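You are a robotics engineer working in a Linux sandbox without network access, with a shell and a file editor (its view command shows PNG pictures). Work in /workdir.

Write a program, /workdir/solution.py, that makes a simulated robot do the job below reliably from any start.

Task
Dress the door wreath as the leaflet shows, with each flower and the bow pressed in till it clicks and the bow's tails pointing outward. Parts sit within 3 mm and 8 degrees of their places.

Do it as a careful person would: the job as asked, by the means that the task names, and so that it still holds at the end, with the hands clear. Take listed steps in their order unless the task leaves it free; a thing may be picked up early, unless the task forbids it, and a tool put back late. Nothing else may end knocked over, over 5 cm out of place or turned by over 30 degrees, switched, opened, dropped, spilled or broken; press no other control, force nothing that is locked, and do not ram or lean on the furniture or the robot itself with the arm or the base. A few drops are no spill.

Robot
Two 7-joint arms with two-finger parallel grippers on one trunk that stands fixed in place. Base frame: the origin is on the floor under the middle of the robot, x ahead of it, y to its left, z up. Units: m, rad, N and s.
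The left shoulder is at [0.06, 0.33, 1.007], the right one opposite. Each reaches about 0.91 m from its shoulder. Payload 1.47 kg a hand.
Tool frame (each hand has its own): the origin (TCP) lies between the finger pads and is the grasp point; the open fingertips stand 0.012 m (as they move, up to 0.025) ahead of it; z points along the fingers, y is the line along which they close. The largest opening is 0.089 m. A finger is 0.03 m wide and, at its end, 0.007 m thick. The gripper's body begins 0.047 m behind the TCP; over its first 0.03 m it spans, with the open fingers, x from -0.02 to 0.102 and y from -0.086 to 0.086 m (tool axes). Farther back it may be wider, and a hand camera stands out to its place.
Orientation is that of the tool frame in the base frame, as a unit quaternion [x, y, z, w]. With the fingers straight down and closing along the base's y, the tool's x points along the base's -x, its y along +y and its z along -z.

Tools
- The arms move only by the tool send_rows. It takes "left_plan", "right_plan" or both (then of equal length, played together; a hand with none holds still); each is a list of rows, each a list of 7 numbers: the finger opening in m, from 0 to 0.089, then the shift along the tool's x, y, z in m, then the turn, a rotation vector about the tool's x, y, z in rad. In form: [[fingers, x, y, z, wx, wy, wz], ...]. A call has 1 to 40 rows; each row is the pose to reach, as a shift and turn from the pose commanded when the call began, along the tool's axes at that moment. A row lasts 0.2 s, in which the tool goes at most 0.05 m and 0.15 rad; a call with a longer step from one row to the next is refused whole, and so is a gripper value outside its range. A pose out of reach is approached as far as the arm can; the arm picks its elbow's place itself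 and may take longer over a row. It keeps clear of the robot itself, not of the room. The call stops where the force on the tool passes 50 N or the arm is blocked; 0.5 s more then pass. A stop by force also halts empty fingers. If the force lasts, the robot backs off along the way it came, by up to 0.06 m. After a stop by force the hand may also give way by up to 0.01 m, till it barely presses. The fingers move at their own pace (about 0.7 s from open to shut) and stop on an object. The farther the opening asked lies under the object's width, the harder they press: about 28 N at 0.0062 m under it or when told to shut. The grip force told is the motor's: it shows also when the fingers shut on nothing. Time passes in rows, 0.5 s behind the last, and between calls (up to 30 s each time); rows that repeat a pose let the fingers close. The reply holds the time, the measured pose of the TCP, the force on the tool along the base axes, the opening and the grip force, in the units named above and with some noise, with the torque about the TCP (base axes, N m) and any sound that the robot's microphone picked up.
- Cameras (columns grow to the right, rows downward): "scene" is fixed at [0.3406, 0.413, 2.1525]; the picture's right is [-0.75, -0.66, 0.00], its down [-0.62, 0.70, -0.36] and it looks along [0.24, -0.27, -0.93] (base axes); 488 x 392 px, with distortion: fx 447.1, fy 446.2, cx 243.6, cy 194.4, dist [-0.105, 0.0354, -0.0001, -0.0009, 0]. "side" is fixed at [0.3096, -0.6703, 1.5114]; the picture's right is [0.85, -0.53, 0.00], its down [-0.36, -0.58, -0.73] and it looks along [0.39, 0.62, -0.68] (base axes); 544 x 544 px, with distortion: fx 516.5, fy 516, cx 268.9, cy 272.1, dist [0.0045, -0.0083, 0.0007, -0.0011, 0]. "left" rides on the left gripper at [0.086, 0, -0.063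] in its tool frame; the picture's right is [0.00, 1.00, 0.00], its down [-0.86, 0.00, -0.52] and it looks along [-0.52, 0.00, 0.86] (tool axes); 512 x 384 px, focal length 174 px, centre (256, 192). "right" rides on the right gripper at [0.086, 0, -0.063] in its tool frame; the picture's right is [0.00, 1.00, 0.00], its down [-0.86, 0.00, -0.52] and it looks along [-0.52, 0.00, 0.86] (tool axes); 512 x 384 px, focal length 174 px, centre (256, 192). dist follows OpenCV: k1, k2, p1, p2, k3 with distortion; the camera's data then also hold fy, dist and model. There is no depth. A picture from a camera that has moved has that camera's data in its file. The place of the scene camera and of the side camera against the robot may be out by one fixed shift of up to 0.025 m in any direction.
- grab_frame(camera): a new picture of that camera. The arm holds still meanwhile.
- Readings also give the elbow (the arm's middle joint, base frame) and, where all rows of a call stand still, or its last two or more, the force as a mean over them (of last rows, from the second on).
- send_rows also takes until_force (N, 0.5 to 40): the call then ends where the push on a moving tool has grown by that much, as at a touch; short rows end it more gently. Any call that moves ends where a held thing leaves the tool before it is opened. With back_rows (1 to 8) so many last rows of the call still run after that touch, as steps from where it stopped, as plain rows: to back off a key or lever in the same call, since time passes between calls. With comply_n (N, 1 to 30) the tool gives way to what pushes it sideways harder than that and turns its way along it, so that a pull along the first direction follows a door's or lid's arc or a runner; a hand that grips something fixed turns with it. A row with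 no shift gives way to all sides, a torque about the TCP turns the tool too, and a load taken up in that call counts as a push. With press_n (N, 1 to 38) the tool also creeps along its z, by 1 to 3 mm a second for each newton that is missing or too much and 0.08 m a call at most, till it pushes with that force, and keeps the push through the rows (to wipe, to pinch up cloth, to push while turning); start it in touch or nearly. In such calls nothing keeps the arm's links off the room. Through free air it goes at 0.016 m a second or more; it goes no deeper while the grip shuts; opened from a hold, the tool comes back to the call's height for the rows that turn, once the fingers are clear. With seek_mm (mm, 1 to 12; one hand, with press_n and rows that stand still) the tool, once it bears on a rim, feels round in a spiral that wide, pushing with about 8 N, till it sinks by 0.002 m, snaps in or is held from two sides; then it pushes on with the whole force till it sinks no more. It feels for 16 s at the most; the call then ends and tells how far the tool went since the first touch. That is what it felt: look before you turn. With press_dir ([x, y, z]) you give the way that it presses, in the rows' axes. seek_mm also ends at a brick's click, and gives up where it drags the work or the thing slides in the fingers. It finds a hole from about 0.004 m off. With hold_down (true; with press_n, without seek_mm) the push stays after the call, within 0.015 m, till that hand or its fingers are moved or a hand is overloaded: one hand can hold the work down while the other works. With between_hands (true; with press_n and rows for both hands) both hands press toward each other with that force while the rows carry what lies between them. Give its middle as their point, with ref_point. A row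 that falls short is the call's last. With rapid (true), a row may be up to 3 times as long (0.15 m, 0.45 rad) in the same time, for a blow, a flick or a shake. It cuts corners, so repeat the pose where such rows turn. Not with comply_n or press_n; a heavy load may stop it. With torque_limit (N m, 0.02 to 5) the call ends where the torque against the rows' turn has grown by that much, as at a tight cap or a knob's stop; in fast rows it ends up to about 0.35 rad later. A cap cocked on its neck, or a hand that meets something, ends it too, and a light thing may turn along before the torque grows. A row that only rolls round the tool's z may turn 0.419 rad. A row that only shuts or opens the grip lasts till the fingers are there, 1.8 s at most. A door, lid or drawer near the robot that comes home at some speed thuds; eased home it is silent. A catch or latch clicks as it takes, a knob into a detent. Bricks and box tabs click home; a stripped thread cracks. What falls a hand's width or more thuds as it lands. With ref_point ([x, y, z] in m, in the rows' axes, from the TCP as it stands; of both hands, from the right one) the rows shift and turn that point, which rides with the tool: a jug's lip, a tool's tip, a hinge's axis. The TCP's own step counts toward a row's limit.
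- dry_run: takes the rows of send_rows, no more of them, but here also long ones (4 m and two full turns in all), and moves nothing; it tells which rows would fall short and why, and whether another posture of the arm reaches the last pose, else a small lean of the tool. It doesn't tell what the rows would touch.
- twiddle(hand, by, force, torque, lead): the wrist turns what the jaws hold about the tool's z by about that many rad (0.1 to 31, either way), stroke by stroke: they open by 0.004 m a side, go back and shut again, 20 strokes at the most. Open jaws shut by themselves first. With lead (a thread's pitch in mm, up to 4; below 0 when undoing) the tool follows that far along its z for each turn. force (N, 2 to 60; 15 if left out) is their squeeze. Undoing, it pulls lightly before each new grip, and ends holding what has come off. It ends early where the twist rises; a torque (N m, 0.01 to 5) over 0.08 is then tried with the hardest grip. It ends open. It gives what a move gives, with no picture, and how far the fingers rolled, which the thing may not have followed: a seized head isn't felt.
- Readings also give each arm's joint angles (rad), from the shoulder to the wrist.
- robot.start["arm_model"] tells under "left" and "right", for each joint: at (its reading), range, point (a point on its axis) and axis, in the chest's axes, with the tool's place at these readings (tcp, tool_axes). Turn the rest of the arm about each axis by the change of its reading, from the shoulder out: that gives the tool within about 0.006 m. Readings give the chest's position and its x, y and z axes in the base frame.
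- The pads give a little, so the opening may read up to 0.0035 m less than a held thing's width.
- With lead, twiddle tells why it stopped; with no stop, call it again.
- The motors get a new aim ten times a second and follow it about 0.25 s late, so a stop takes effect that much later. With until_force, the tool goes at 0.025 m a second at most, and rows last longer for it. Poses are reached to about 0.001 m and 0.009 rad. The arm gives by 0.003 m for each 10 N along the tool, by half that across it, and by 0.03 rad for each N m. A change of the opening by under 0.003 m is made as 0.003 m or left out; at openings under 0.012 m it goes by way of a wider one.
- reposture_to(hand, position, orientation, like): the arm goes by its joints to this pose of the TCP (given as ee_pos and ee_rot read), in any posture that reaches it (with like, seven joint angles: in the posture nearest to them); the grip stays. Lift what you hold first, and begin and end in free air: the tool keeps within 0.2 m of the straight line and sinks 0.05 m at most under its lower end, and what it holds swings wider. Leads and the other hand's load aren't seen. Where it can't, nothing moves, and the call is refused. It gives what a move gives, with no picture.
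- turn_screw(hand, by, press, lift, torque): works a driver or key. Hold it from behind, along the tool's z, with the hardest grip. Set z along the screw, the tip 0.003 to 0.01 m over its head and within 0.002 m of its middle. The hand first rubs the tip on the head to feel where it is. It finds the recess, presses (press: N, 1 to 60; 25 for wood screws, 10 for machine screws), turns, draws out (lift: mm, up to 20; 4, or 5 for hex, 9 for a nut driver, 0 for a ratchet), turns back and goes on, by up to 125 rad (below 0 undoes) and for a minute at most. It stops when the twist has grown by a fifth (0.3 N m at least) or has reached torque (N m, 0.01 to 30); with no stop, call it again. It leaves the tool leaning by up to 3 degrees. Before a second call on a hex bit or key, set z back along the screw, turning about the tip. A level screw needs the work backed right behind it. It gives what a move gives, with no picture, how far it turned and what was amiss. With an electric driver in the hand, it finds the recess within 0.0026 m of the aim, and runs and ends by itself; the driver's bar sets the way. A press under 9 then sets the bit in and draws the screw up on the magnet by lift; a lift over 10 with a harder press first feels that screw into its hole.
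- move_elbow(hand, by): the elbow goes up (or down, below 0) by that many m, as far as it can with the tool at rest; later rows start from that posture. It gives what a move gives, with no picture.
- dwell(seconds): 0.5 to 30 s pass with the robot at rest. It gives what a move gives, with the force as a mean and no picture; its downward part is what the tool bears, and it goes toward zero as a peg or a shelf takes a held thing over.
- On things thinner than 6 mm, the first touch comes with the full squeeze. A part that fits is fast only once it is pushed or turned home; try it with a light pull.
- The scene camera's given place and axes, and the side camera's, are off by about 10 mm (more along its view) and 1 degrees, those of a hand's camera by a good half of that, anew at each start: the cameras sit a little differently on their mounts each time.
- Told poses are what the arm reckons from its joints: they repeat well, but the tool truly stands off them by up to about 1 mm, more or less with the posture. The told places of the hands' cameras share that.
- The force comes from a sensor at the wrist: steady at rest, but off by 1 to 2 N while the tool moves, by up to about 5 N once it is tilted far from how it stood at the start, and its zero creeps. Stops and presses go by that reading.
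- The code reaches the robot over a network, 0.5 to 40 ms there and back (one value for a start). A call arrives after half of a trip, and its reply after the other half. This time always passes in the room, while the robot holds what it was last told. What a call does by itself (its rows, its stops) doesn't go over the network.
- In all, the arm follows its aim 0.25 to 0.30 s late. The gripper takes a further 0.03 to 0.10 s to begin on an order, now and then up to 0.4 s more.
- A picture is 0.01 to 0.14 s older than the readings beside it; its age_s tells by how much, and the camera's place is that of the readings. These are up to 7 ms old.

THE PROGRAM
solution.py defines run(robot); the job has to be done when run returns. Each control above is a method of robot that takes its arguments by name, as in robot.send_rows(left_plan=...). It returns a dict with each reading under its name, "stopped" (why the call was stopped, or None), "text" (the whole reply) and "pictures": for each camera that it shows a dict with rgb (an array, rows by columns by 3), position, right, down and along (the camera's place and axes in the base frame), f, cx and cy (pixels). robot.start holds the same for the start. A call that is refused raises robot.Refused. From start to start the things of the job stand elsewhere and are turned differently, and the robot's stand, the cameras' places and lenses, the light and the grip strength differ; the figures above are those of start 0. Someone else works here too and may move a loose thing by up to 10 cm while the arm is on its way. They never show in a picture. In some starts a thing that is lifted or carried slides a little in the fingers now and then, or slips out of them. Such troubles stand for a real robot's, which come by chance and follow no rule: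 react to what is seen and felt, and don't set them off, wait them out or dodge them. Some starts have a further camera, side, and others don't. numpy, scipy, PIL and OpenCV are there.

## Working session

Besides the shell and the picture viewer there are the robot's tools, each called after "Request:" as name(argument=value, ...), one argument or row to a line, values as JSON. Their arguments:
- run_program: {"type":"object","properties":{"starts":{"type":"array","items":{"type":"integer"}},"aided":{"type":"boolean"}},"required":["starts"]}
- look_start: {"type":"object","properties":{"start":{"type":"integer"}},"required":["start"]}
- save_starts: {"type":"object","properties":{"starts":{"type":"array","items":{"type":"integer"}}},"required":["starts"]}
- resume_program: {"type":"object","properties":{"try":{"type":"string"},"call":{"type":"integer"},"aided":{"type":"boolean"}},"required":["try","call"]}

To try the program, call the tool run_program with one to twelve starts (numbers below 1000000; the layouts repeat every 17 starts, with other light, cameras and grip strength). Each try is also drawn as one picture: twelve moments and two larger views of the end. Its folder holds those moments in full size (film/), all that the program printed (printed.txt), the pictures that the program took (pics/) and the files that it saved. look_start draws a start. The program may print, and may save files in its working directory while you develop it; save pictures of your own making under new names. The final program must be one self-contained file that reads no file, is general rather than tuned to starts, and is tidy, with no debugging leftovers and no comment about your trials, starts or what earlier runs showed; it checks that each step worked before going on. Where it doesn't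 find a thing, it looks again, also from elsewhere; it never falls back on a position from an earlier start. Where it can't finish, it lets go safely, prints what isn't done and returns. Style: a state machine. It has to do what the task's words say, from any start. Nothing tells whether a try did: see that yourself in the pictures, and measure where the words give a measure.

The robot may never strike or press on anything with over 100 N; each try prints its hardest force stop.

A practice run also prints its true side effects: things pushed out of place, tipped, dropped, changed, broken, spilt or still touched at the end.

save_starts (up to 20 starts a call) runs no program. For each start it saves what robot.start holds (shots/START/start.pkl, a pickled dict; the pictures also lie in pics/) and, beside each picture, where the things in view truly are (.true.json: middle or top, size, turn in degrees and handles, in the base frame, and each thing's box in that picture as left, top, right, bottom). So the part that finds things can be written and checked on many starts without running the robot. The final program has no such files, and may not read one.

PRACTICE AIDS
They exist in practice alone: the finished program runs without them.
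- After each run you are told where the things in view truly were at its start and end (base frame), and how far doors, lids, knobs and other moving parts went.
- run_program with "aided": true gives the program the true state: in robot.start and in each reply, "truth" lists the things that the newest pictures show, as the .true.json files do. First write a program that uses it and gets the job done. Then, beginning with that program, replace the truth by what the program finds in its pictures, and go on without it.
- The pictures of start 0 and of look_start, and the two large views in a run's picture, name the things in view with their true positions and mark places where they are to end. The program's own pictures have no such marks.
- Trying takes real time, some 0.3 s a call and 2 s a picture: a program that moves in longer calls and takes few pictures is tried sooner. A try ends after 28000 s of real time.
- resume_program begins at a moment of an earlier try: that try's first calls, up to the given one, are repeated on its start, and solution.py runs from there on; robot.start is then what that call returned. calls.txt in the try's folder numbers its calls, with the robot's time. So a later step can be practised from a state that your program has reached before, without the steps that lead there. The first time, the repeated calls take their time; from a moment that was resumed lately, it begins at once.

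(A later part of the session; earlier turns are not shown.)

```bash
cd /workdir && cat sol/00_head.py sol/10_geometry.py sol/20_arm.py sol/30_view.py
```

```text
"""Dress the door wreath as the leaflet shows.

Both hand cameras are first calibrated on the wreath's sockets.  Each part is then found,
picked, measured in the fingers by the other hand's camera, set on its socket, pressed home
and checked.  Poses are 4 x 4 matrices in the base frame; units are m, rad and N.
"""
from dataclasses import dataclass, field
from enum import Enum, auto
from itertools import product

import cv2
import numpy as np
from scipy.optimize import least_squares
from scipy.spatial.transform import Rotation

rad = np.radians
UP = np.array([0.0, 0.0, 1.0])


class Trouble(Exception):
    """A step did not work out."""


# ---------------------------------------------------------------------------- geometry

def turn(vector):
    return Rotation.from_rotvec(vector).as_matrix()


def turn_vector(matrix):
    return Rotation.from_matrix(matrix).as_rotvec()


def pose(position=(0, 0, 0), rotation=np.eye(3)):
    result = np.eye(4)
    result[:3, :3], result[:3, 3] = rotation, position
    return result


def moved(frame, shift):
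    return pose(frame[:3, 3] + shift, frame[:3, :3])


def carry(frame, points):
    return np.asarray(points) @ frame[:3, :3].T + frame[:3, 3]


def unit(vector):
    return vector / np.linalg.norm(vector, axis=-1, keepdims=True)


def heading(angle):
    return np.stack([np.cos(angle), np.sin(angle), np.zeros_like(angle)], -1)


def bearing(vector):
    return np.arctan2(vector[..., 1], vector[..., 0])


def apart(one, other):
    """The level distance between two points."""
    return np.linalg.norm((one - other)[:2])


def wrapped(angle):
    return (angle + np.pi) % (2 * np.pi) - np.pi


def swing(start, end):
    """The shortest turn, as a vector, that takes one direction to another."""
    axis = np.cross(start, end)
    size = np.linalg.norm(axis)
    return axis / size * np.arctan2(size, start @ end) if size > 1e-9 else np.zeros(3)


def tilt(frame):
    return np.arccos(np.clip(frame[2, 2], -1, 1))


def attitude(twist, pitch=0.0, roll=0.0):
    """Tool axes: fingers down with the camera toward `twist`, then pitched camera-up."""
    return turn(UP * twist) @ np.diag([1.0, -1.0, -1.0]) @ turn([roll, pitch, 0.0])


def attitude_angles(rotation):
    """The inverse of `attitude`."""
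    level = turn(swing(rotation[:, 2], -UP)) @ rotation
    roll, pitch, _ = turn_vector(level.T @ rotation)
    return np.array([bearing(level[:, 0]), pitch, roll])


# ---------------------------------------------------------------------------- arms

OPEN = 0.089
CAMERA_MOUNT = pose([0.086, 0.0, -0.063], turn([0, -rad(31.1), 0]) @ turn([0, 0, rad(90)]))
CAMERA_AIM = unit(np.array([-0.4, 0.0, 0.92]))      # a line of sight that the fingers leave free
ARM_LENGTH, WRIST_TO_TCP, WRIST_OFFSET = 0.6488, 0.2468, 0.076
TWIST_RANGE = rad(145)
TRAVEL_HEIGHT, SWING_HEIGHT = 0.875, 0.95
# Joint angles with the elbow up and out; the shoulder can do this in two ways.
EASY_POSTURES = np.array([[-2.24, 0.9, 2.2, 2.53, -0.87, 1.0, 0.46], [0.84, -0.85, -0.91, 2.53, -0.8, 0.96, 0.41]])


def fingertip(gap):
    """How far the fingertips stand ahead of the TCP at this opening."""
    return np.interp(gap, [0, 0.02, 0.035, 0.045, 0.055, 0.07, OPEN],
                     [0.0244, 0.0252, 0.0245, 0.0234, 0.022, 0.0187, 0.0121])


class Link:
    """The connection to the robot, with its newest readings."""

    def __init__(self, robot):
        self.robot, self.reading = robot, robot.start
        self.clicks = 0

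    def send(self, **order):
        try:
            self.reading = self.robot.send_rows(**order)
        except self.robot.Refused as refusal:
            raise Trouble(f"a move was refused: {refusal}")
        self.clicks += "snap" in self.reading["text"]
        return self.reading


class Arm:
    def __init__(self, link, side):
        self.link, self.side = link, side
        self.sign = 1 if side == "left" else -1
        self.shoulder = np.array([0.06, 0.33 * self.sign, 1.007])
        self.parking = pose([0.45, 0.40 * self.sign, 0.98], attitude(0, rad(20)))
        self.asked_gap = OPEN
        self.mount = CAMERA_MOUNT
        self.told_offset = np.zeros(3)      # from the tool's place as pictures tell it to its readings
        self.model = {name: np.array(value) for name, value in link.robot.start["arm_model"][side].items()}
        self.roll_sign = np.sign(-self.model["axis"][6] @ self.model["tool_axes"][2])

    def read(self, name):
        return self.link.reading[f"{self.side}_{name}"]

    @property
    def pose(self):
        return pose(self.read("ee_pos"), Rotation.from_quat(self.read("ee_rot")).as_matrix())

    @property
    def gap(self):
        return self.read("finger_gap")

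    @property
    def grip_force(self):
        return self.read("grasp_force")

    @property
    def joints(self):
        return np.array(self.read("joint angles"))

    @property
    def wrist_flipped(self):
        forearm_roll, wrist_bend = self.joints[4:6]
        return wrist_bend < 0 or abs(forearm_roll) > 2.7

    def pose_at(self, joints):
        frame, model = pose(self.shoulder[2] * UP), self.model
        for point, axis, angle in zip(model["point"], model["axis"], joints - model["at"]):
            frame = frame @ pose(point, turn(angle * unit(axis))) @ pose(-point)
        return frame @ pose(model["tcp"], model["tool_axes"].T)

    def azimuth(self, point):
        return bearing(point - self.shoulder)

    def slack(self, position, direction):
        """Spare reach with the TCP at `position` and the fingers along `direction`."""
        span = position - WRIST_TO_TCP * direction - self.shoulder
        along = np.sum(span * direction, -1)
        across = np.linalg.norm(span - along[..., None] * direction, axis=-1)
        return ARM_LENGTH - np.hypot(along, across - WRIST_OFFSET)

    def coordinates(self, frame, wrist_roll=0.0):
        """Position, twist, pitch and roll; the twist lies on the turn that the wrist allows."""
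        angles = attitude_angles(frame[:3, :3])
        middle = self.azimuth(frame[:3, 3]) + wrist_roll
        angles[0] = middle + wrapped(angles[0] - middle)
        return np.r_[frame[:3, 3], angles]

    def path(self, stops, step):
        """Poses, one for each row, from the present pose through the stops."""
        here = self.coordinates(self.pose, np.clip(self.roll_sign * self.joints[6], -0.5, 0.5))
        poses = []
        for stop in stops:
            there = self.coordinates(stop)
            change = there - here
            rows = max(np.linalg.norm(change[:3]) / step, np.linalg.norm(change[3:]) / 0.12)
            if rows < 0.03 and stop is not stops[-1]:
                continue
            for share in np.linspace(0, 1, int(rows) + 2)[1:]:
                point = here + share * change
                poses.append(pose(point[:3], attitude(*point[3:])))
            here = there
        return poses

    def rows(self, poses):
        steps = np.linalg.inv(self.pose) @ np.array(poses)
        return [[self.asked_gap, *s[:3, 3].tolist(), *turn_vector(s[:3, :3]).tolist()] for s in steps]

    def send(self, rows, **options):
        return self.link.send(**{f"{self.side}_plan": rows}, **options)

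    def can_follow(self, *stops):
        poses = self.path(stops, 0.1)
        kept = np.unique(np.linspace(0, len(poses) - 1, 40).round().astype(int))
        try:
            reply = self.link.robot.dry_run(**{f"{self.side}_plan": self.rows([poses[k] for k in kept])})
        except self.link.robot.Refused:
            return False
        return "every row is in reach" in reply["text"]

    def miss(self, goal):
        """How far the tool is from a pose, with turns counted at a lever of 0.05 m."""
        error = np.linalg.inv(goal) @ self.pose
        return np.linalg.norm(np.r_[error[:3, 3], 0.05 * turn_vector(error[:3, :3])])

    def move(self, *stops, step=0.04, within=0.003):
        """Go through free air; a stop on the way or a missed goal is a trouble."""
        goal = stops[-1]
        for _ in range(3):
            poses = self.path(stops, step) + [goal] * 2
            for first in range(0, len(poses), 20):
                stretch = poses[first:first + 20]
                reply = self.send(self.rows(stretch))
                if reply["stopped"]:
                    raise Trouble(reply["stopped"])
                if self.miss(stretch[-1]) > 0.01:
                    break
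            if not within < self.miss(goal) < 0.03:
                break
            stops = [goal]
        if self.miss(goal) > max(within, 0.0015):
            raise Trouble(f"the {self.side} arm fell short")

    def reposture(self, goal, like):
        """Go to a pose by the joints, in a posture like the one given; tell whether it went."""
        try:
            self.link.reading = self.link.robot.reposture_to(
                hand=self.side, position=goal[:3, 3].tolist(), like=like.tolist(),
                orientation=Rotation.from_matrix(goal[:3, :3]).as_quat().tolist())
        except self.link.robot.Refused:
            return False
        return self.miss(goal) < 0.01

    def unwind(self):
        """Go to an easy posture in small steps of the joints, which a loaded hand can also take."""
        easy = min(EASY_POSTURES, key=lambda posture: np.abs(posture - self.joints).sum())
        for joints in np.linspace(self.joints, easy, int(np.abs(easy - self.joints).max() / 0.3) + 2)[1:]:
            self.reposture(self.raised(self.pose_at(joints), SWING_HEIGHT, -np.inf), joints)

    def feel(self, goal, force=2.0, step=0.004):
        """Go straight to a pose until something is touched; tell whether it was."""
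        poses = self.path([goal], step)
        return bool(self.send(self.rows(poses[:40]), until_force=force)["stopped"])

    def set_gap(self, gap):
        self.asked_gap = float(np.clip(gap, 0, OPEN))
        return self.send([[self.asked_gap, 0, 0, 0, 0, 0, 0]] * 3)

    def grip(self, hold):
        """Close in small steps, so as not to crush the part; tell whether it is held."""
        for under in np.arange(-0.0026, 0.008, 0.0031):
            self.set_gap(hold.width - under)
            if self.grip_force > hold.force:
                return under > -0.002
        return False

    def holds(self):
        return self.grip_force > 1.5 and self.asked_gap > 0

    def within_reach(self, frame, spare=0.012):
        """The pose, drawn toward the shoulder as far as needed."""
        while self.slack(frame[:3, 3], frame[:3, 2]) < spare:
            frame = moved(frame, -0.005 * heading(self.azimuth(frame[:3, 3])))
        return frame

    def raised(self, frame, height, spare=0.004):
        return self.within_reach(moved(frame, UP * max(0.0, height - frame[2, 3])), spare)

    def get_to(self, goal, *ahead, within=0.003):
        """Go to a pose over the things on the table, in a posture that also reaches `ahead`.

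        Tells whether the arm found a way.
        """
        def straight():
            stops = [self.raised(self.pose, TRAVEL_HEIGHT), self.raised(goal, TRAVEL_HEIGHT), goal]
            if not self.can_follow(*stops, *ahead):
                return False
            self.move(*stops, within=within)
            return True

        if not self.wrist_flipped and straight():
            return True
        backed = moved(self.pose, -0.04 * heading(self.azimuth(self.pose[:3, 3])))
        self.move(self.raised(backed, SWING_HEIGHT, 0.04), within=np.inf)
        if self.pose[2, 3] > TRAVEL_HEIGHT:
            if self.reposture(self.raised(goal, SWING_HEIGHT, 0.02), EASY_POSTURES[0]) and straight():
                return True
            self.unwind()
        return straight()

    def travel(self, goal, within=0.003):
        if not self.get_to(goal, within=within):
            raise Trouble(f"the {self.side} arm cannot reach there")

    def park(self):
        if self.miss(self.parking) > 0.03:
            self.travel(self.parking, within=0.02)

    def viewpoint(self, target, distance, rotation, floor):
        """A pose no lower than `floor` from which the hand camera sees the target."""
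        position = target - rotation @ (distance * CAMERA_AIM + CAMERA_MOUNT[:3, 3])
        position[2] = max(position[2], floor)
        return self.within_reach(pose(position, rotation))

    def look(self):
        picture = self.link.robot.grab_frame(camera=self.side)["pictures"][self.side]
        return View(picture, self)


# ---------------------------------------------------------------------------- pictures

# Hue range in degrees, and the saturations between which a pixel fades into the colour.
COLOURS = {
    "green": (72, 150, 0.12, 0.34),
    "red": (-8, 15, 0.12, 0.52),
    "pink": (-48, -3, 0.10, 0.32),
    "purple": (240, 310, 0.10, 0.32),
    "blue": (203, 238, 0.16, 0.52),
    "yellow": (39, 70, 0.18, 0.66),
    "amber": (36, 56, 0.25, 0.66),
    "brown": (20, 41, 0.14, 0.28),
    "wood": (21, 39, 0.16, 0.38),
    "loop": (-25, 10, 0.06, 0.24),
}
LOOK_ALIKE = ({"red", "pink"}, {"yellow", "amber"}, {"green"}, {"purple"})


def ramp(value, low, high):
    return np.clip((value - low) / (high - low), 0, 1)


def shade(rgb, colour):
    """How much, from 0 to 1, each pixel has of a colour."""
    hue, saturation, value = cv2.split(cv2.cvtColor(rgb, cv2.COLOR_RGB2HSV))
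    if colour == "white":
        return ramp(saturation, 0.35, 0.15) * ramp(value, 0.15, 0.3)
    first, last, faint, full = COLOURS[colour]
    off = np.abs((hue - (first + last) / 2 + 180) % 360 - 180) - (last - first) / 2
    return ramp(off, 3, -3) * ramp(saturation, faint, full) * ramp(saturation * value, 0.02, 0.05)


def blackness(rgb):
    """1 where a picture shows the black fingers, or nothing."""
    brightest = rgb.max(-1)
    return ((brightest < 0.33) & (np.ptp(rgb, axis=-1) < 0.02 + 0.1 * brightest)).astype(np.float32)


def disc(radius):
    return cv2.getStructuringElement(cv2.MORPH_ELLIPSE, (2 * radius + 1,) * 2)


def summit(image):
    """The row and column of an image's highest inner cell, to a fraction of a cell."""
    inner = image[1:-1, 1:-1]
    i, j = np.add(np.unravel_index(inner.argmax(), inner.shape), 1)
    fine = [(a - c) / min(2 * (a - 2 * b + c), -1e-9) for a, b, c in (image[i - 1:i + 2, j], image[i, j - 1:j + 2])]
    return np.array([i, j]) + np.clip(fine, -1, 1)


class Chart:
    """A level grid of points round a centre, for looking at a plane from straight above."""

    def __init__(self, centre, half, cell):
        self.centre, self.cell = np.array(centre, float), cell
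        self.half = np.round(np.broadcast_to(half, 2) / cell).astype(int)
        self.points = self.point(np.moveaxis(np.indices(2 * self.half + 1), 0, -1))

    def point(self, index):
        level = (np.asarray(index) - self.half) * self.cell
        return self.centre + np.concatenate([level, np.zeros_like(level[..., :1])], -1)

    def index(self, points):
        return (points[..., :2] - self.centre[:2]) / self.cell + self.half

    def lookup(self, image, points):
        index = np.clip(np.round(self.index(points)).astype(int), 0, 2 * self.half)
        return image[index[..., 0], index[..., 1]]

    def rings(self, image, *bands):
        """For each cell, the weighted sum of the image's means over bands (inner, outer, weight)."""
        size = int(max(outer for _, outer, _ in bands) / self.cell) + 2
        radius = np.hypot(*np.mgrid[-size:size + 1, -size:size + 1]) * self.cell
        kernel = 0
        for inner, outer, weight in bands:
            band = ramp(np.minimum(radius - inner if inner else 1, outer - radius), -self.cell, self.cell)
            kernel = kernel + weight * band / band.sum()
        return cv2.filter2D(image, -1, kernel.astype(np.float32))


class View:
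    """A picture from a hand camera, white-balanced, with the pose that it was taken from."""
    HAND_ROW = 325          # from here down the picture shows only the hand

    def __init__(self, picture, arm):
        told = pose(picture["position"], np.array([picture[k] for k in ("right", "down", "along")]).T)
        self.arm, self.told = arm, told @ np.linalg.inv(CAMERA_MOUNT)
        self.focal, self.middle = picture["f"], np.array([picture["cx"], picture["cy"]], float)
        rgb = cv2.GaussianBlur(picture["rgb"].astype(np.float32), (0, 0), 0.5)
        sample = rgb[:250:3, ::3].reshape(-1, 3)
        bright = sample[sample.min(1) >= np.percentile(sample.min(1), 60)]
        self.rgb = rgb / np.maximum(np.median(bright, axis=0), 1)

    @property
    def tool(self):
        return moved(self.told, self.arm.told_offset)

    @property
    def camera(self):
        return self.tool @ self.arm.mount

    def project(self, points):
        local = carry(np.linalg.inv(self.camera), points)
        return local[..., :2] / np.maximum(local[..., 2:], 1e-3) * self.focal + self.middle

    def sample(self, points):
        """The picture's colours at a grid of points; black where it does not show them."""
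        pixels = self.project(points).astype(np.float32)
        return cv2.remap(self.rgb[:self.HAND_ROW], pixels[..., 0], pixels[..., 1], cv2.INTER_LINEAR)
```

```bash
cd /workdir && cat sol/40_wreath.py sol/50_parts.py sol/60_fit.py
```

```text
# ---------------------------------------------------------------------------- the wreath

SOCKETS = 13                        # counted anticlockwise from the hanging loop
COLLARED = (1, 4, 8, 11)            # these stand higher than the others
SOCKET_STEP = 2 * np.pi / SOCKETS
SOCKET_RISE, COLLAR_RISE = 0.028, 0.004
NOMINAL_TABLE = 0.74


@dataclass
class Wreath:
    """The wreath as one arm sees it.  It can turn round its fixed middle."""
    centre: np.ndarray              # at the height of the socket tops
    angle: float                    # toward the hanging loop
    radius: float = 0.12

    @property
    def table(self):
        return self.centre[2] - SOCKET_RISE

    def outward(self, socket):
        return self.angle + (np.asarray(socket) + 0.5) * SOCKET_STEP

    def top(self, socket):
        rise = COLLAR_RISE * np.isin(socket, COLLARED)
        return self.centre + self.radius * heading(self.outward(socket)) + np.multiply.outer(rise, UP)

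    def seated(self, kind, socket):
        """The pose that a part ends in."""
        return pose(self.top(socket) - kind.seat * UP, turn(UP * self.outward(socket)))


def loop_angle(view, centre):
    """The direction of the hanging loop from the wreath's middle, or None."""
    chart = Chart(centre - 0.012 * UP, 0.21, 0.0015)
    match = chart.rings(shade(view.sample(chart.points), "loop"),
                        (0.008, 0.016, 1.0), (0, 0.005, -1.0), (0.020, 0.027, -1.5))
    angles = rad(np.arange(0.0, 360.0))
    scores = np.max([chart.lookup(match, chart.centre + r * heading(angles))
                     for r in np.arange(0.150, 0.170, 0.002)], axis=0)
    return wrapped(angles[scores.argmax()]) if scores.max() > 0.1 else None


def find_wreath(view):
    """The wreath's rough place from one picture, or None."""
    chart = Chart([0.72, 0.0, NOMINAL_TABLE + 0.02], (0.4, 0.6), 0.003)
    match = chart.rings(shade(view.sample(chart.points), "brown"),
                        (0.098, 0.138, 1.0), (0, 0.07, -1.0), (0.158, 0.17, -0.5))
    if match.max() < 0.5:
        return None
    centre = chart.point(np.unravel_index(match.argmax(), match.shape))
    centre[2] = NOMINAL_TABLE + SOCKET_RISE
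    angle = loop_angle(view, centre)
    return None if angle is None else Wreath(centre, angle)


def socket_match(view, chart):
    """How much each cell looks like the middle of a socket's brass rim."""
    rgb = view.sample(chart.points)
    brass = 0.5 * (rgb[..., 0] + rgb[..., 1]) - 0.7 * rgb[..., 2]
    return chart.rings(brass, (0.0037, 0.0064, 1.0), (0, 0.0034, -0.6), (0.0068, 0.0082, -0.4))


def sight_socket(view, guess, reach):
    """The top of a socket within `reach` of a guess at its height, or None."""
    chart = Chart(guess, reach + 0.009, 0.0004)
    pixel = view.project(guess)
    if np.any(np.abs(pixel - view.middle) > view.middle - 12):
        return None
    match = socket_match(view, chart)
    match[np.linalg.norm(chart.points - guess, axis=-1) > reach + 0.001] = 0
    top = chart.point(summit(match))
    return top if match.max() > 0.06 and apart(top, guess) < reach else None


def align_sockets(view, wreath, sockets, shift, spin, stretch):
    """The wreath, shifted, turned and scaled within these bounds to lie on the sockets seen."""
    chart = Chart(wreath.centre + 0.001 * UP, 0.16, 0.0006)
    match = cv2.GaussianBlur(cv2.dilate(np.clip(socket_match(view, chart), 0, 0.25), np.ones((3, 3))), (0, 0), 1.5)
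    steps = np.arange(-shift, shift + 1e-6, 0.0015)
    shifts = np.array([(x, y, 0) for x in steps for y in steps])
    best = (-1, wreath)
    for change, scale in product(np.arange(-spin, spin + 1e-6, 0.01), np.arange(-stretch, stretch + 1e-6, 0.01)):
        trial = Wreath(wreath.centre, wreath.angle + change, wreath.radius * (1 + scale))
        scores = chart.lookup(match, trial.top(sockets) + shifts[:, None]).sum(1)
        if scores.max() > best[0]:
            best = (scores.max(), Wreath(wreath.centre + shifts[scores.argmax()], trial.angle, trial.radius))
    return best[1]


def calibrate(arm, views, wreath):
    """Fit the camera's mount and the wreath's place to the sockets in several pictures.

    The unknowns are the mount's shift and turn, the wreath's centre, angle and radius, and a
    slight shift and turn of each picture's told pose.
    """
    def adopt(x):
        arm.mount = CAMERA_MOUNT @ pose(x[:3], turn(x[3:6]))
        for view, frame, error in zip(views, told, x[11:].reshape(-1, 6)):
            view.told = frame @ pose(error[:3], turn(error[3:]))
        return Wreath(x[6:9], x[9], x[10])

    def errors(x):
        tops = adopt(x).top(every)
        return np.r_[(np.array([view.project(tops) for view in views]) - pixels)[seen].ravel(), (x - start) / leeway]

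    every, told = np.arange(SOCKETS), [view.told for view in views]
    x = start = np.r_[np.zeros(6), wreath.centre, wreath.angle, wreath.radius, np.zeros(6 * len(views))]
    leeway = np.r_[[0.04] * 3, [0.05] * 3, [1.0] * 4, 0.0005, ([0.0014] * 3 + [0.006] * 3) * len(views)]
    adopt(x)
    guesses = [align_sockets(view, wreath, every, 0.027, 0.1, 0.08) for view in views]
    for reach in (0.004, 0.003, 0.002):
        pixels = np.full((len(views), SOCKETS, 2), np.nan)
        for n, k in product(range(len(views)), every):
            top = sight_socket(views[n], guesses[n].top(k), reach)
            if top is not None:
                pixels[n, k] = views[n].project(top)
        seen = np.isfinite(pixels[..., 0])
        if seen.mean() < 0.4:
            return None
        fit = least_squares(errors, x, loss="cauchy" if reach < 0.004 else "soft_l1", f_scale=0.4, x_scale=0.001)
        x = fit.x
        guesses = [adopt(x)] * len(views)
    misses = np.hypot(*fit.fun[:2 * seen.sum()].reshape(-1, 2).T)
    return guesses[0] if np.sum(misses < 0.7) > 0.4 * seen.size else None

# ---------------------------------------------------------------------------- the parts

@dataclass(eq=False)
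class Hold:
    """A way to pinch a part."""
    height: float                   # of the pinch, on the stem's line
    width: float
    across: np.ndarray = None       # the line that the fingers close along; None: any, square to the stem
    floor: float = None             # the fingertips stay above this height of the part
    depth: float = 0.007            # how far the fingertips best reach past the pinch
    skew: float = rad(12)           # how far the fingers may close off that line
    force: float = 4.0              # the fingers stop closing once they press harder than this


@dataclass(eq=False)
class Kind:
    """A kind of part.  Its frame has the origin at the foot and z up the stem."""
    name: str
    colours: tuple                  # the first is the colour that it is found by
    pieces: list                    # convex pieces: (points, index of the colour or None)
    head: np.ndarray                # the middle of the first colour
    patch: float                    # the radius that this colour covers
    radius: float
    height: float
    holds: list
    lean: float = 0.0               # its tilt when it lies on its side
    round: bool = True              # whether it looks the same when turned about its stem
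    seat: float = 0.020             # how far its foot ends below the top of the socket

    @property
    def points(self):
        return np.concatenate([points for points, _ in self.pieces])


def lathe(*profile):
    """Points on rings, given as (radius, height) in mm."""
    circle = heading(np.arange(20) * np.pi / 10)
    return 0.001 * np.concatenate([r * circle + h * UP for r, h in profile])


def mirrored(points):
    """A piece given in mm, and its mirror image across the part's x axis."""
    return [0.001 * np.array(points) * [1, side, 1] for side in (1, -1)]


STEM, CALYX = lathe((2.2, 0), (2.8, 1), (2.8, 20)), lathe((6, 20), (10.5, 25))


def gerbera(colour):
    petals, core = lathe((11, 25), (26.4, 27.2), (26.4, 28.7), (18, 32)), lathe((6.4, 33.3), (4, 35.3))
    return Kind(f"{colour} gerbera", (colour, "green"), [(STEM, 1), (CALYX, 1), (petals, 0), (core, None)],
                0.029 * UP, 0.025, 0.027, 0.036, [Hold(0.0275, 0.0515)], rad(47))


def rose(colour):
    petals = lathe((9, 24), (14.9, 28.2), (16.2, 33.6), (16.2, 38.9), (13.9, 42.8))
    return Kind(f"{colour} rose", (colour, "green"), [(STEM, 1), (lathe((4.5, 20), (8, 24)), 1), (petals, 0)],
                0.034 * UP, 0.016, 0.018, 0.044, [Hold(0.034, 0.0352, depth=0.009, skew=rad(35))], rad(63))


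def daisy():
    petals, core = lathe((11, 25), (21.5, 26.8), (21.5, 28.3), (15, 31)), lathe((6.6, 33.1), (4, 35.5))
    return Kind("daisy", ("amber", "green"), [(STEM, 1), (CALYX, 1), (petals, None), (core, 0)],
                0.034 * UP, 0.0063, 0.023, 0.036, [Hold(0.0275, 0.0433)], rad(53))


def collar():
    leaf = np.concatenate(mirrored([(10, 2.8, 1.7), (22, 7.6, 3), (31, 8.5, 3), (36, 7.1, 2.5), (39.1, 2, 2.5)]))
    pieces = [(leaf @ turn(UP * k * 2 * np.pi / 7).T, 0) for k in range(7)]
    pieces += [(lathe((9.6, 0), (9.6, 10)), 0), (lathe((6.6, 7.1)), None)]
    return Kind("collar", ("green",), pieces, 0.003 * UP, 0.033, 0.039, 0.010,
                [Hold(0.0085, 0.0215, floor=0.0036, depth=0.004, skew=rad(6), force=15)], round=False, seat=0.011)


def bow():
    """The tails point along its x axis."""
    loop = [(x * side, y, z) for side in (1, -1)
            for x, y, z in [(4.3, 6, 26), (4.3, 6, 33), (9, 22, 24.8), (9, 22, 38.5), (12.1, 29.5, 31)]]
    tail = [(5, 0, 24.9), (5, 7.7, 24.9), (31.8, 12.7, 24.2)]
    blue = mirrored(loop) + mirrored(tail + [(37.4, 7.2, 24.2)]) + mirrored(tail + [(32.6, 20.3, 24.2)])
    blue.append(0.001 * np.array(list(product((-6.3, 6.3), (-6, 6), (23, 36.6)))))
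    holds = [Hold(0.031, 0.0595, np.array([0.0, 1, 0]), skew=rad(15)),
             Hold(0.032, 0.015, np.array([1.0, 0, 0]), floor=0.027, depth=0.004, skew=rad(15))]
    return Kind("bow", ("blue", "green"), [(points, 0) for points in blue] + [(STEM, 1), (lathe((5, 20), (7, 23)), 1)],
                np.array([0.005, 0, 0.029]), 0.03, 0.036, 0.038, holds, rad(33), round=False)


COLLAR, DAISY, BOW = collar(), daisy(), bow()
YELLOW, RED, PINK, PURPLE = gerbera("yellow"), gerbera("red"), rose("pink"), rose("purple")
KINDS = (COLLAR, YELLOW, RED, PINK, PURPLE, DAISY, BOW)

# The leaflet, step by step: what goes on which socket.
LEAFLET = [(COLLAR, 1), (COLLAR, 4), (COLLAR, 11), (COLLAR, 8),
           (YELLOW, 11), (RED, 8), (YELLOW, 1), (RED, 4),
           (PINK, 2), (PURPLE, 5), (PINK, 10), (PURPLE, 7),
           (DAISY, 12), (DAISY, 9), (DAISY, 0), (DAISY, 3),
           (BOW, 6)]



# ---------------------------------------------------------------------------- seeing parts

def spot_parts(view, kind, table):
    """Rough places of the heads of this kind that a picture shows, each with how clear it is."""
    chart = Chart([0.71, view.camera[1, 3], table + min(kind.head[2], 0.026)], (0.27, 0.4), 0.002)
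    rgb = view.sample(chart.points)
    patch = shade(rgb, kind.colours[0])
    match = chart.rings(patch, (0, 0.9 * kind.patch, 1.0), (kind.patch + 0.005, kind.patch + 0.012, -0.8))
    if kind is DAISY:               # its core or, from behind, its calyx among white petals
        tinted = 1 - shade(rgb, "white")
        calyx = chart.rings(shade(rgb, "green"), (0, 0.008, 0.6)) - chart.rings(tinted, (0.015, 0.025, 1.5))
        match = np.maximum(match - chart.rings(tinted, (0.009, 0.015, 0.6)), calyx)
    if kind.name.endswith("rose"):
        match -= chart.rings(shade(rgb, "red"), (0, 0.02, 1.0))
    peaks = np.argwhere((match == cv2.dilate(match, np.ones((21, 21)))) & (match > 0.24))
    return [(chart.point(peak), match[tuple(peak)]) for peak in peaks]


def smoothed(image, blur):
    return cv2.GaussianBlur(image, (0, 0), blur)


class Window:
    """A square cut from a picture round a part, for matching the part's outline.

    Poses are taken in `frame`: the base frame, or the tool frame of a hand that holds the part.
    `beside` lists other parts, with their poses, whose colours are not to be taken for this one's.
    """
    HALF, CELL, FINE = 52, 0.001, 4

    def __init__(self, view, kind, centre, frame=np.eye(4), stem_only=False, beside=()):
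        camera = view.camera
        sight = carry(frame, centre) - camera[:3, 3]
        camera = pose(camera[:3, 3], turn(swing(camera[:3, 2], unit(sight))) @ camera[:3, :3])
        self.kind, self.depth, self.stem_only = kind, np.linalg.norm(sight), stem_only
        self.from_frame = np.linalg.inv(camera) @ frame
        self.v, self.u = (np.mgrid[-self.HALF:self.HALF, -self.HALF:self.HALF] + 0.5) * self.CELL
        self.rgb = view.sample(carry(camera, np.dstack([self.u, self.v, np.full_like(self.u, self.depth)])))
        self.seen = np.dstack([shade(self.rgb, colour) for colour in kind.colours])
        hidden = cv2.dilate(cv2.erode(blackness(self.rgb), np.ones((2, 2))), np.ones((4, 4)))
        self.weight = np.dstack([1 - hidden] * len(kind.colours))
        self.weight[..., 0] *= not stem_only
        for (other, part), (n, colour) in product(beside, enumerate(kind.colours)):
            if any({colour, other.colours[0]} <= group for group in LOOK_ALIKE):
                self.weight[..., n] *= 1 - cv2.dilate(self.outline([other.points], part), disc(3))

    def paint(self, pieces, part):
        """Convex pieces as the camera would see them, each in the layer that it names."""
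        local = self.from_frame @ part
        canvas = np.zeros((2 * self.HALF * self.FINE,) * 2 + (3,), np.uint8)
        pieces = [(carry(local, points), layer) for points, layer in pieces]
        for points, layer in sorted(pieces, key=lambda piece: -np.linalg.norm(piece[0].mean(0))):
            cells = points[:, :2] / np.maximum(points[:, 2:], 0.01) * self.depth / self.CELL + self.HALF
            hull = cv2.convexHull(np.round(8 * (cells * self.FINE - 0.5)).astype(np.int32))
            cv2.fillConvexPoly(canvas, hull, [255 * (layer == k) for k in range(3)], cv2.LINE_8, 3)
        return cv2.resize(canvas, (2 * self.HALF,) * 2, interpolation=cv2.INTER_AREA) * np.float32(1 / 255)

    def outline(self, bodies, part=np.eye(4)):
        return self.paint([(np.array(points), 0) for points in bodies], part)[..., 0]

    def draw(self, part):
        return self.paint(self.kind.pieces, part)[..., :len(self.kind.colours)]

    def errors(self, part, blur):
        return smoothed((self.draw(part) - self.seen) * self.weight, blur).ravel()

    def overlap(self, part):
        """How well, from 0 to 1, the drawn part and the colours in and near it agree."""
        drawn = self.draw(part)
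        near = cv2.dilate(drawn, np.ones((9, 9))).reshape(drawn.shape) * self.weight
        return np.sum(np.minimum(drawn, self.seen) * near) / (np.sum(np.maximum(drawn, self.seen) * near) + 1)

    def texture(self):
        """The fine pattern of light and dark, evened out for the lighting."""
        grey = np.log(self.rgb.sum(-1) + 0.1)
        detail = smoothed(grey, 0.7) - smoothed(grey, 2.5)
        return detail / np.sqrt(smoothed(detail ** 2, 4) + 1e-4)

    def ray(self):
        """A point of the part, with the camera's place and the plane square to its sight of that point."""
        point, patch = (0.016 * UP, 0.016) if self.stem_only else (self.kind.head, self.kind.patch)
        colour = (self.seen * self.weight)[..., int(self.stem_only)] ** 2
        if self.kind is DAISY and not self.stem_only:
            colour = colour * cv2.blur(shade(self.rgb, "white"), (25, 25)) ** 3
        middle = np.zeros(2)
        for margin in (0.02, 0.012, 0.006, 0.004):
            mass = colour * (np.hypot(self.u - middle[0], self.v - middle[1]) < patch + margin) + 1e-9
            middle = np.array([np.sum(mass * self.u), np.sum(mass * self.v)]) / mass.sum()
        camera = np.linalg.inv(self.from_frame)
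        line = camera[:3, :3] @ unit(np.r_[middle, self.depth])
        return point, camera[:3, 3], np.eye(3) - np.outer(line, line)


class Fit:
    """A part's pose as matched to some windows."""

    def __init__(self, windows, part):
        self.windows, self.part, self.kind = windows, part, windows[0].kind

    def errors(self, blur):
        return np.concatenate([window.errors(self.part, blur) for window in self.windows])

    def misfit(self, blur=1.5):
        return float(np.sum(self.errors(blur) ** 2))

    def overlaps(self):
        return np.array([window.overlap(self.part) for window in self.windows])

    def nudged(self, shift=(0, 0, 0), spin=(0, 0, 0)):
        """The fit with the part moved along, and turned about, its own axes at its head."""
        head = pose(self.kind.head)
        return Fit(self.windows, self.part @ head @ pose(shift, turn(spin)) @ np.linalg.inv(head))

    def refined(self, blurs, tilting=True):
        """A better fit nearby, by one damped Gauss-Newton step for each blur."""
        def tried(change):
            return fit.nudged(change[:3], change[3:])

        steps = np.diag([0.0006] * 3 + [0.035] * 3)[[True] * 3 + [tilting] * 2 + [not self.kind.round]]
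        fit = self
        for blur in blurs:
            slopes = np.array([tried(step / 2).errors(blur) - tried(-step / 2).errors(blur) for step in steps])
            change = np.linalg.solve(slopes @ slopes.T + 0.01 * np.eye(len(steps)), -slopes @ fit.errors(blur))
            change *= 8 / max(8, np.abs(change).max())
            fit = min((tried(share * change @ steps) for share in (0, 0.5, 1, 2)), key=lambda f: f.misfit(blur))
        return fit


def best_fit(open_windows, kind, guess, rotations, tilting=True):
    """Match a part whose head is near `guess`, starting from the likeliest of these rotations."""
    def at_guess(rotation):
        return pose(guess - rotation @ kind.head, rotation)

    def on_rays(rotation):
        pulls = [(eye - rotation @ point, plane) for point, eye, plane in rays]
        pulls.append((at_guess(rotation)[:3, 3], 0.01 * np.eye(3)))
        foot = np.linalg.solve(sum(plane for _, plane in pulls), sum(plane @ point for point, plane in pulls))
        return pose(foot, rotation)

    rays = [window.ray() for window in open_windows(guess)]
    windows = open_windows(carry(on_rays(rotations[0]), kind.head))
    trials = [Fit(windows, place(rotation)) for place in (on_rays, at_guess) for rotation in rotations]
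    trials = sorted(trials, key=lambda trial: trial.misfit(2.5))[:3] + trials[:1]
    best = min((trial.refined((2.5, 2.5, 1.5), tilting) for trial in trials), key=Fit.misfit)
    return best.refined((1.5, 0.8, 0.8, 0.8), tilting)


SPINS = [turn(UP * angle) for angle in np.arange(16) * np.pi / 8]


def upright_turns(kind):
    if kind is COLLAR:
        return [turn(UP * angle) for angle in np.arange(5) * 2 * np.pi / 35]
    return SPINS[:1] if kind.round else SPINS


def resting_turns(kind):
    """Rotations in which a part may have come to rest."""
    leans = [] if kind is COLLAR else [(0, kind.lean)]
    if kind is BOW:                 # on its back, on either loop, or on its head
        leans += list(rad([(0, -72), (47, 0), (-47, 0), (0, 165)]))
    flipped = [turn([np.pi, 0, 0])] if kind.round else []
    return upright_turns(kind) + flipped + [spin @ turn([*lean, 0]) for lean in leans for spin in SPINS]


def fit_resting(views, kind, guess, beside, tilting=True):
    """Match a part that lies or stands near `guess`; a slight tilt counts only if it shows clearly."""
    fit = best_fit(lambda head: [Window(view, kind, head, beside=beside) for view in views], kind, guess,
                   resting_turns(kind) if tilting else upright_turns(kind), tilting)
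    if tilting and tilt(fit.part) < rad(22):
        righting = fit.part[:3, :3].T @ swing(fit.part[:3, 2], UP)
        upright = fit.nudged(spin=righting).refined((0.8, 0.8), tilting=False)
        if upright.misfit(0.8) < 1.3 * fit.misfit(0.8):
            return upright
    return fit


def finger_bodies(gap):
    """The ends of the fingers, as convex pieces in the tool frame."""
    blade = [(0.011, 0), (0.0138, -0.0012), (0.015, -0.004), (0.015, -0.045)], 0.007
    rib = [(0.003, -0.008), (0.009, -0.014), (0.009, -0.045)], 0.012
    inner, tip = gap / 2 + 0.0005, fingertip(gap)
    return [[(edge * x, side * (inner + y), tip + z) for x, z in profile for y in (0, thick) for edge in (1, -1)]
            for profile, thick in (blade, rib) for side in (1, -1)]


def on_fingers(view, tool, gap, kind):
    """The tool's pose, shifted across the line of sight to where a picture shows its fingers."""
    tip = fingertip(gap)
    ends = list(product((-0.02, 0.02), (-gap / 2 - 0.016, gap / 2 + 0.016), (tip + 0.004, tip - 0.014)))
    for _ in range(3):
        window = Window(view, kind, tip * UP, tool)
        light = np.minimum(window.rgb.max(-1) + 0.5 * window.seen.max(-1), 0.7)
        edges = (smoothed(light, 1.5) - light) * cv2.erode(np.float32(light > 0), np.ones((9, 9)))
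        drawn = window.outline(finger_bodies(gap))
        pattern = (smoothed(drawn, 0.6) - smoothed(drawn, 1.5)) * window.outline([ends])
        down, right = summit(cv2.matchTemplate(edges, pattern[4:-4, 4:-4], cv2.TM_CCORR)) - 4
        tool = tool @ pose(0.9 * window.CELL * np.array([right, down, 0]) @ window.from_frame[:3, :3])
    return tool


def fit_held(kind, expected, gap, shots):
    """A held part's pose in the tool frame, and how well each picture agrees.

    `shots` pairs pictures, the holder's own first, with the holder's poses.  The other hand's
    camera sees petals and ribbon edge-on, where they have no clear outline, so it goes by the stem.
    """
    def open_windows(head):
        windows = [Window(view, kind, head, frame, stem_only=n > 0 and kind is not COLLAR)
                   for n, ((view, _), frame) in enumerate(zip(shots, frames))]
        for window in windows:
            if window.stem_only:
                window.weight *= 1 - window.outline(finger_bodies(gap))[..., None]
        return windows

    frames = [on_fingers(view, tool, gap, kind) for view, tool in shots]
    spins = (0,) if kind.round else (0, -0.3, 0.3)
    rotations = [turn([0, pitch, 0]) @ expected[:3, :3] @ turn(UP * spin)
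                 for pitch in (0, -0.3, 0.3, -0.6, 0.6, -0.9, 0.9) for spin in spins]
    fit = best_fit(open_windows, kind, carry(expected, kind.head), rotations)
    return np.linalg.inv(shots[0][1]) @ frames[0] @ fit.part, fit.overlaps()


def likeness(kind, held, before, now):
    """How alike, up to 1, a held part looks in two of the holder's pictures."""
    first, second = (Window(view, kind, carry(held, kind.head), view.tool) for view in (before, now))
    inside = cv2.erode(first.outline([points for points, _ in kind.pieces], held), np.ones((3, 3))) > 0.9
    one, other = first.texture()[inside], second.texture()[inside]
    return one @ other / (np.linalg.norm(one) * np.linalg.norm(other) + 1e-6)
```

```bash
cd /workdir && cat sol/70_plan.py
```

```text
# ---------------------------------------------------------------------------- planning

RACK_HEIGHT, PLATE_HEIGHT = 0.020, 0.009
FINGER_HALF_WIDTH = 0.015
APPROACH = 0.035
DETOUR = 4.0            # the cost of laying a part down and taking it anew


def hand_points(closed, opened):
    """Points on the hand's outside in the tool frame, with the fingers anywhere between two gaps."""
    tip = fingertip(closed)
    end = [(x, tip) for x in (-0.011, -0.005, 0, 0.005, 0.011)]
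    end += [(side * x, tip - back) for side in (1, -1) for x, back in ((0.014, 0.001), (0.015, 0.004))]
    points = [(x, y, z) for x, z in end for y in (closed / 2 + 0.001, opened / 2 + 0.002, opened / 2 + 0.007)]
    points += [(x, y, tip - back) for x in (-0.015, 0, 0.015) for back in (0.009, 0.016, 0.026)
               for y in (closed / 2 + 0.001, opened / 2 + 0.012)]
    points += [(x, opened / 2 + out, z) for x in (-0.018, 0.018) for out, z in ((0.025, -0.015), (0.05, -0.045))]
    points += [(x, y, z) for x, half, z in ((0.024, 0.052, -0.047), (-0.024, 0.052, -0.047), (0.102, 0.013, -0.047),
                                            (-0.056, 0.021, -0.078), (-0.056, 0.021, -0.098), (-0.056, 0.021, -0.116),
                                            (-0.05, 0.04, -0.16), (-0.055, 0.05, -0.22)) for y in (0, half / 2, half)]
    return np.concatenate([np.array(points) * [1, side, 1] for side in (1, -1)])


class Relief:
    """The heights of the things round a place."""

    def __init__(self, centre, wreath, placed):
        self.table = wreath.table
        self.chart = Chart([*centre[:2], self.table], 0.2, 0.002)
        self.heights = np.full(self.chart.points.shape[:2], self.table, np.float32)
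        self.from_middle = self.distance(wreath.centre)
        self.add(self.from_middle < 0.147, self.table + PLATE_HEIGHT)
        self.add((self.from_middle > 0.083) & (self.from_middle < 0.147), self.table + RACK_HEIGHT)
        for socket in range(SOCKETS):
            self.add(self.distance(wreath.top(socket)) < 0.007, wreath.top(socket)[2])
        for kind, socket in placed:
            top = wreath.top(socket)
            self.add(self.distance(top) < kind.radius, top[2] - kind.seat + kind.height)

    def distance(self, point):
        return np.linalg.norm(self.chart.points[..., :2] - point[:2], axis=-1)

    def add(self, mask, height):
        grown = cv2.dilate(mask.astype(np.uint8), np.ones((3, 3))) > 0
        self.heights[grown] = np.maximum(self.heights[grown], height)

    def hull(self, cells):
        mask = np.zeros(self.heights.shape, np.uint8)
        return cv2.fillConvexPoly(mask, cv2.convexHull(np.round(cells[:, ::-1]).astype(np.int32)), 1)

    def add_seen(self, views, kind, part):
        """Add the racks and the loose parts, other than this one, that all the pictures agree on."""
        def agreed(colour, rise):
            shots = [view.sample(self.chart.points + rise * UP) for view in views]
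            shades = np.array([shade(rgb, colour) for rgb in shots])
            hidden = np.array([blackness(rgb) for rgb in shots])
            return (np.maximum(shades, hidden).min(0) > 0.5) & (shades.max(0) > 0.5)

        def cleaned(mask, size=3):
            return cv2.morphologyEx((mask & (self.from_middle > 0.15)).astype(np.uint8), cv2.MORPH_OPEN, np.ones((size, size)))

        count, labels = cv2.connectedComponents(cleaned(agreed("wood", RACK_HEIGHT), 5))
        for label in range(1, count):
            self.add(self.hull(np.argwhere(labels == label)), self.table + RACK_HEIGHT)
        own = cv2.dilate(self.hull(self.chart.index(carry(part, kind.points))), np.ones((5, 5))) > 0
        for other in KINDS:
            rises = (0.003,) if other is COLLAR else (0.016, 0.023, 0.03, 0.037)
            mask = cleaned(np.any([agreed(other.colours[0], rise) for rise in rises], axis=0) & ~own)
            if other is DAISY:          # only its small core has a colour
                gerberas = cv2.dilate(cv2.morphologyEx(mask, cv2.MORPH_OPEN, disc(6)), disc(5))
                mask = cv2.dilate(mask * (1 - gerberas), disc(8)) * ~own
            self.add(mask, self.table + other.height + (0 if other is COLLAR else 0.004))

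    def clearance(self, positions, rotations, points):
        """For each pose, the height of its lowest point over what is under that point."""
        world = positions[:, None] + points @ rotations.transpose(0, 2, 1)
        return np.min(world[..., 2] - self.chart.lookup(self.heights, world), axis=1)


def attitudes(twists, pitches, rolls):
    """Every combination of these angles, as rows, and its tool axes."""
    angles = np.array(list(product(twists, pitches, rolls)))
    level = Rotation.from_rotvec(angles[:, :1] * UP).as_matrix() @ attitude(0.0)
    return angles, level @ Rotation.from_rotvec(angles[:, [2, 1]] @ np.eye(3)[:2]).as_matrix()


def reach_cost(arm, positions, rotations, lift):
    """How awkward each tool pose is for the arm, there and lifted; infinite if out of its reach."""
    fingers = rotations[:, :, 2]
    slack = np.minimum(arm.slack(positions, fingers), arm.slack(positions + lift * UP, fingers))
    level = rotations[:, :, 0] + fingers * rotations[:, 2:, 0] / (1.0001 - fingers[:, 2:])
    twist = np.abs(wrapped(bearing(level) - arm.azimuth(positions)))
    pitch, roll = np.arcsin(rotations[:, 2, 0]), np.abs(np.arcsin(rotations[:, 2, 1]))
    cost = (ramp(slack, 0.015, 0.0) ** 2 + 0.4 * (twist / rad(90)) ** 2 + 0.3 * (pitch / rad(45)) ** 2
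            + 2 * ramp(pitch, rad(48), rad(68)) + ramp(pitch, rad(-10), rad(-30)) + 0.5 * (roll / rad(20)) ** 2)
    possible = (slack > 0.0012) & (twist < TWIST_RANGE) & (fingers[:, 2] < -np.cos(rad(68))) & (pitch > rad(-31))
    return np.where(possible, cost, np.inf)


@dataclass
class Grasp:
    hold: Hold
    tool: np.ndarray
    opening: float
    cost: float

    def above(self):
        """Where the fingers start from: straight up, as far as they can with the part between them."""
        closing = self.tool[:3, 1]
        return moved(self.tool, APPROACH * unit(UP - closing * closing[2]))


def plan_grasps(arm, kind, part, relief):
    """Ways to take a part, the best first."""
    axis = part[:3, 2]
    line = bearing(part[:3, 0] if kind is BOW else axis) if kind is BOW or tilt(part) > rad(20) else arm.azimuth(part[:3, 3])
    _, axes = attitudes(line + rad(np.arange(0, 360, 10)), rad(np.arange(-30, 61, 5)), rad(np.arange(-25, 26, 5)))
    grasps = []
    for hold in kind.holds:
        pinch = carry(part, hold.height * UP)
        closing = axes[:, :, 1]
        skew = np.arcsin(np.abs(closing @ axis)) if hold.across is None else np.arccos(
            np.minimum(np.abs(closing @ part[:3, :3] @ hold.across), 1))
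        rotations, skew = axes[skew < hold.skew], skew[skew < hold.skew]
        best = np.full(len(rotations), np.inf)
        chosen = [None] * len(rotations)
        for side, depth in product((0, -0.006, 0.006, -0.0105, 0.0105), (0.004, 0.0055, 0.007, 0.009)):
            positions = pinch - rotations @ [side, 0, fingertip(hold.width) - depth]
            cost = (reach_cost(arm, positions, rotations, APPROACH) + 1.5 * (skew / hold.skew) ** 2 + 3 * (skew / rad(30)) ** 2
                    + 0.6 * (side / 0.0105) ** 2 + 1.5 * ((depth - hold.depth) / 0.005) ** 2)
            for spare in (0.014, 0.008):
                live = np.flatnonzero(cost < best)
                points = hand_points(hold.width, hold.width + spare)
                clearance = relief.clearance(positions[live], rotations[live], points)
                if hold.floor is not None:
                    lowest = np.min(points @ (axis @ rotations[live]).T, axis=0) + (positions[live] - part[:3, 3]) @ axis
                    clearance[lowest < hold.floor] = -1
                total = cost[live] + ramp(clearance, 0.004, 0.0) + (0.014 - spare) / 0.008
                for n, value in zip(live[clearance > 0.0005], total[clearance > 0.0005]):
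                    if value < best[n]:
                        best[n], chosen[n] = value, Grasp(hold, pose(positions[n], rotations[n]), hold.width + spare, value)
        grasps += [grasp for grasp in chosen if grasp is not None]
    return sorted(grasps, key=lambda grasp: grasp.cost)


@dataclass
class Placing:
    """A tool pose with the held part's foot at the top of its socket, and how deep it may go."""
    tool: np.ndarray
    depth: float
    cost: float


RELEASE = 0.008         # how much wider than a part the fingers open to let it go


def plan_placings(arm, kind, held, gap, wreath, socket, relief):
    """Ways to put a held part on its socket, the best first; `held` is its pose in the tool frame."""
    spins = rad(np.arange(0, 360, 10))
    upright = Rotation.from_rotvec(np.outer(wreath.outward(socket) + spins, UP)).as_matrix()
    rotations = upright @ held[:3, :3].T
    positions = wreath.top(socket) - rotations @ held[:3, 3]
    spare = relief.clearance(positions, rotations, hand_points(gap, gap + RELEASE)) - 0.002
    cost = reach_cost(arm, positions - 0.012 * UP, rotations, 0.03) + 1.5 * ramp(spare, min(kind.seat, 0.014), 0.005)
    if kind is BOW:
        cost[1:] += 1.5             # it would have to be turned in its socket
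    return [Placing(pose(positions[n], rotations[n]), min(spare[n], kind.seat - 0.004), cost[n])
            for n in np.argsort(cost) if np.isfinite(cost[n]) and spare[n] > 0.006]


def stem_pitch(held):
    """The tool's pitch at which a held part stands most nearly upright."""
    return np.arctan2(held[0, 2], -held[2, 2])


def best_grasps(arm, kind, part, relief, wreath, socket, round_socket):
    """Grasps with the cost of taking and placing the part, the best first."""
    found, lowest = [], np.inf
    for grasp in plan_grasps(arm, kind, part, relief):
        if grasp.cost > lowest + 0.5:
            break
        held = np.linalg.inv(grasp.tool) @ part
        placings = plan_placings(arm, kind, held, grasp.hold.width, wreath, socket, round_socket)
        least_tilt = abs(stem_pitch(held) - np.clip(stem_pitch(held), rad(-30), rad(60)))
        detour = DETOUR + 8 * ramp(least_tilt, rad(80), rad(120))       # beyond that it falls on its head
        found.append((grasp.cost + min([placing.cost for placing in placings[:1]] + [detour]), grasp))
        lowest = min(lowest, found[-1][0])
    return sorted(found, key=lambda entry: entry[0])


def plan_setdowns(arm, kind, held, gap, spot, relief):
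    """Ways to lay a held part down on a spot, as (cost, tool pose, pose that it comes to rest in)."""
    _, rotations = attitudes(rad(np.arange(0, 360, 10)), rad(np.arange(-30, 66, 5)), rad(np.arange(-25, 26, 5)))
    turned = rotations @ held[:3, :3]
    lean = np.arccos(np.clip(turned[:, 2, 2], -1, 1))
    lowest = np.min(turned[:, 2] @ kind.points.T, axis=1)
    feet = spot - turned @ (0.6 * kind.head) * [1, 1, 0] - np.outer(lowest, UP)
    positions = feet - rotations @ held[:3, 3]
    cost = reach_cost(arm, positions, rotations, APPROACH) + ((lean - kind.lean) / rad(20 if kind.lean else 5)) ** 2
    live = np.flatnonzero(np.isfinite(cost))
    drop = np.maximum(0.002 - relief.clearance(positions[live], rotations[live], hand_points(gap, gap + RELEASE)), 0)
    positions[live, 2] += drop
    cost[live] += (drop / 0.004) ** 2
    directions = np.round(bearing(turned[:, :, 2]) / rad(30)) % 12 * (kind.lean > 0)
    setdowns = []
    for direction in np.unique(directions[np.isfinite(cost)]):
        n = np.argmin(np.where(directions == direction, cost, np.inf))
        resting = turn(UP * direction * rad(30)) @ turn([0, kind.lean, 0])
        foot = spot - resting @ (0.6 * kind.head) * [1, 1, 0] - UP * np.min(kind.points @ resting[2])
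        setdowns.append((cost[n], pose(positions[n], rotations[n]), pose(foot, resting)))
    return setdowns
```

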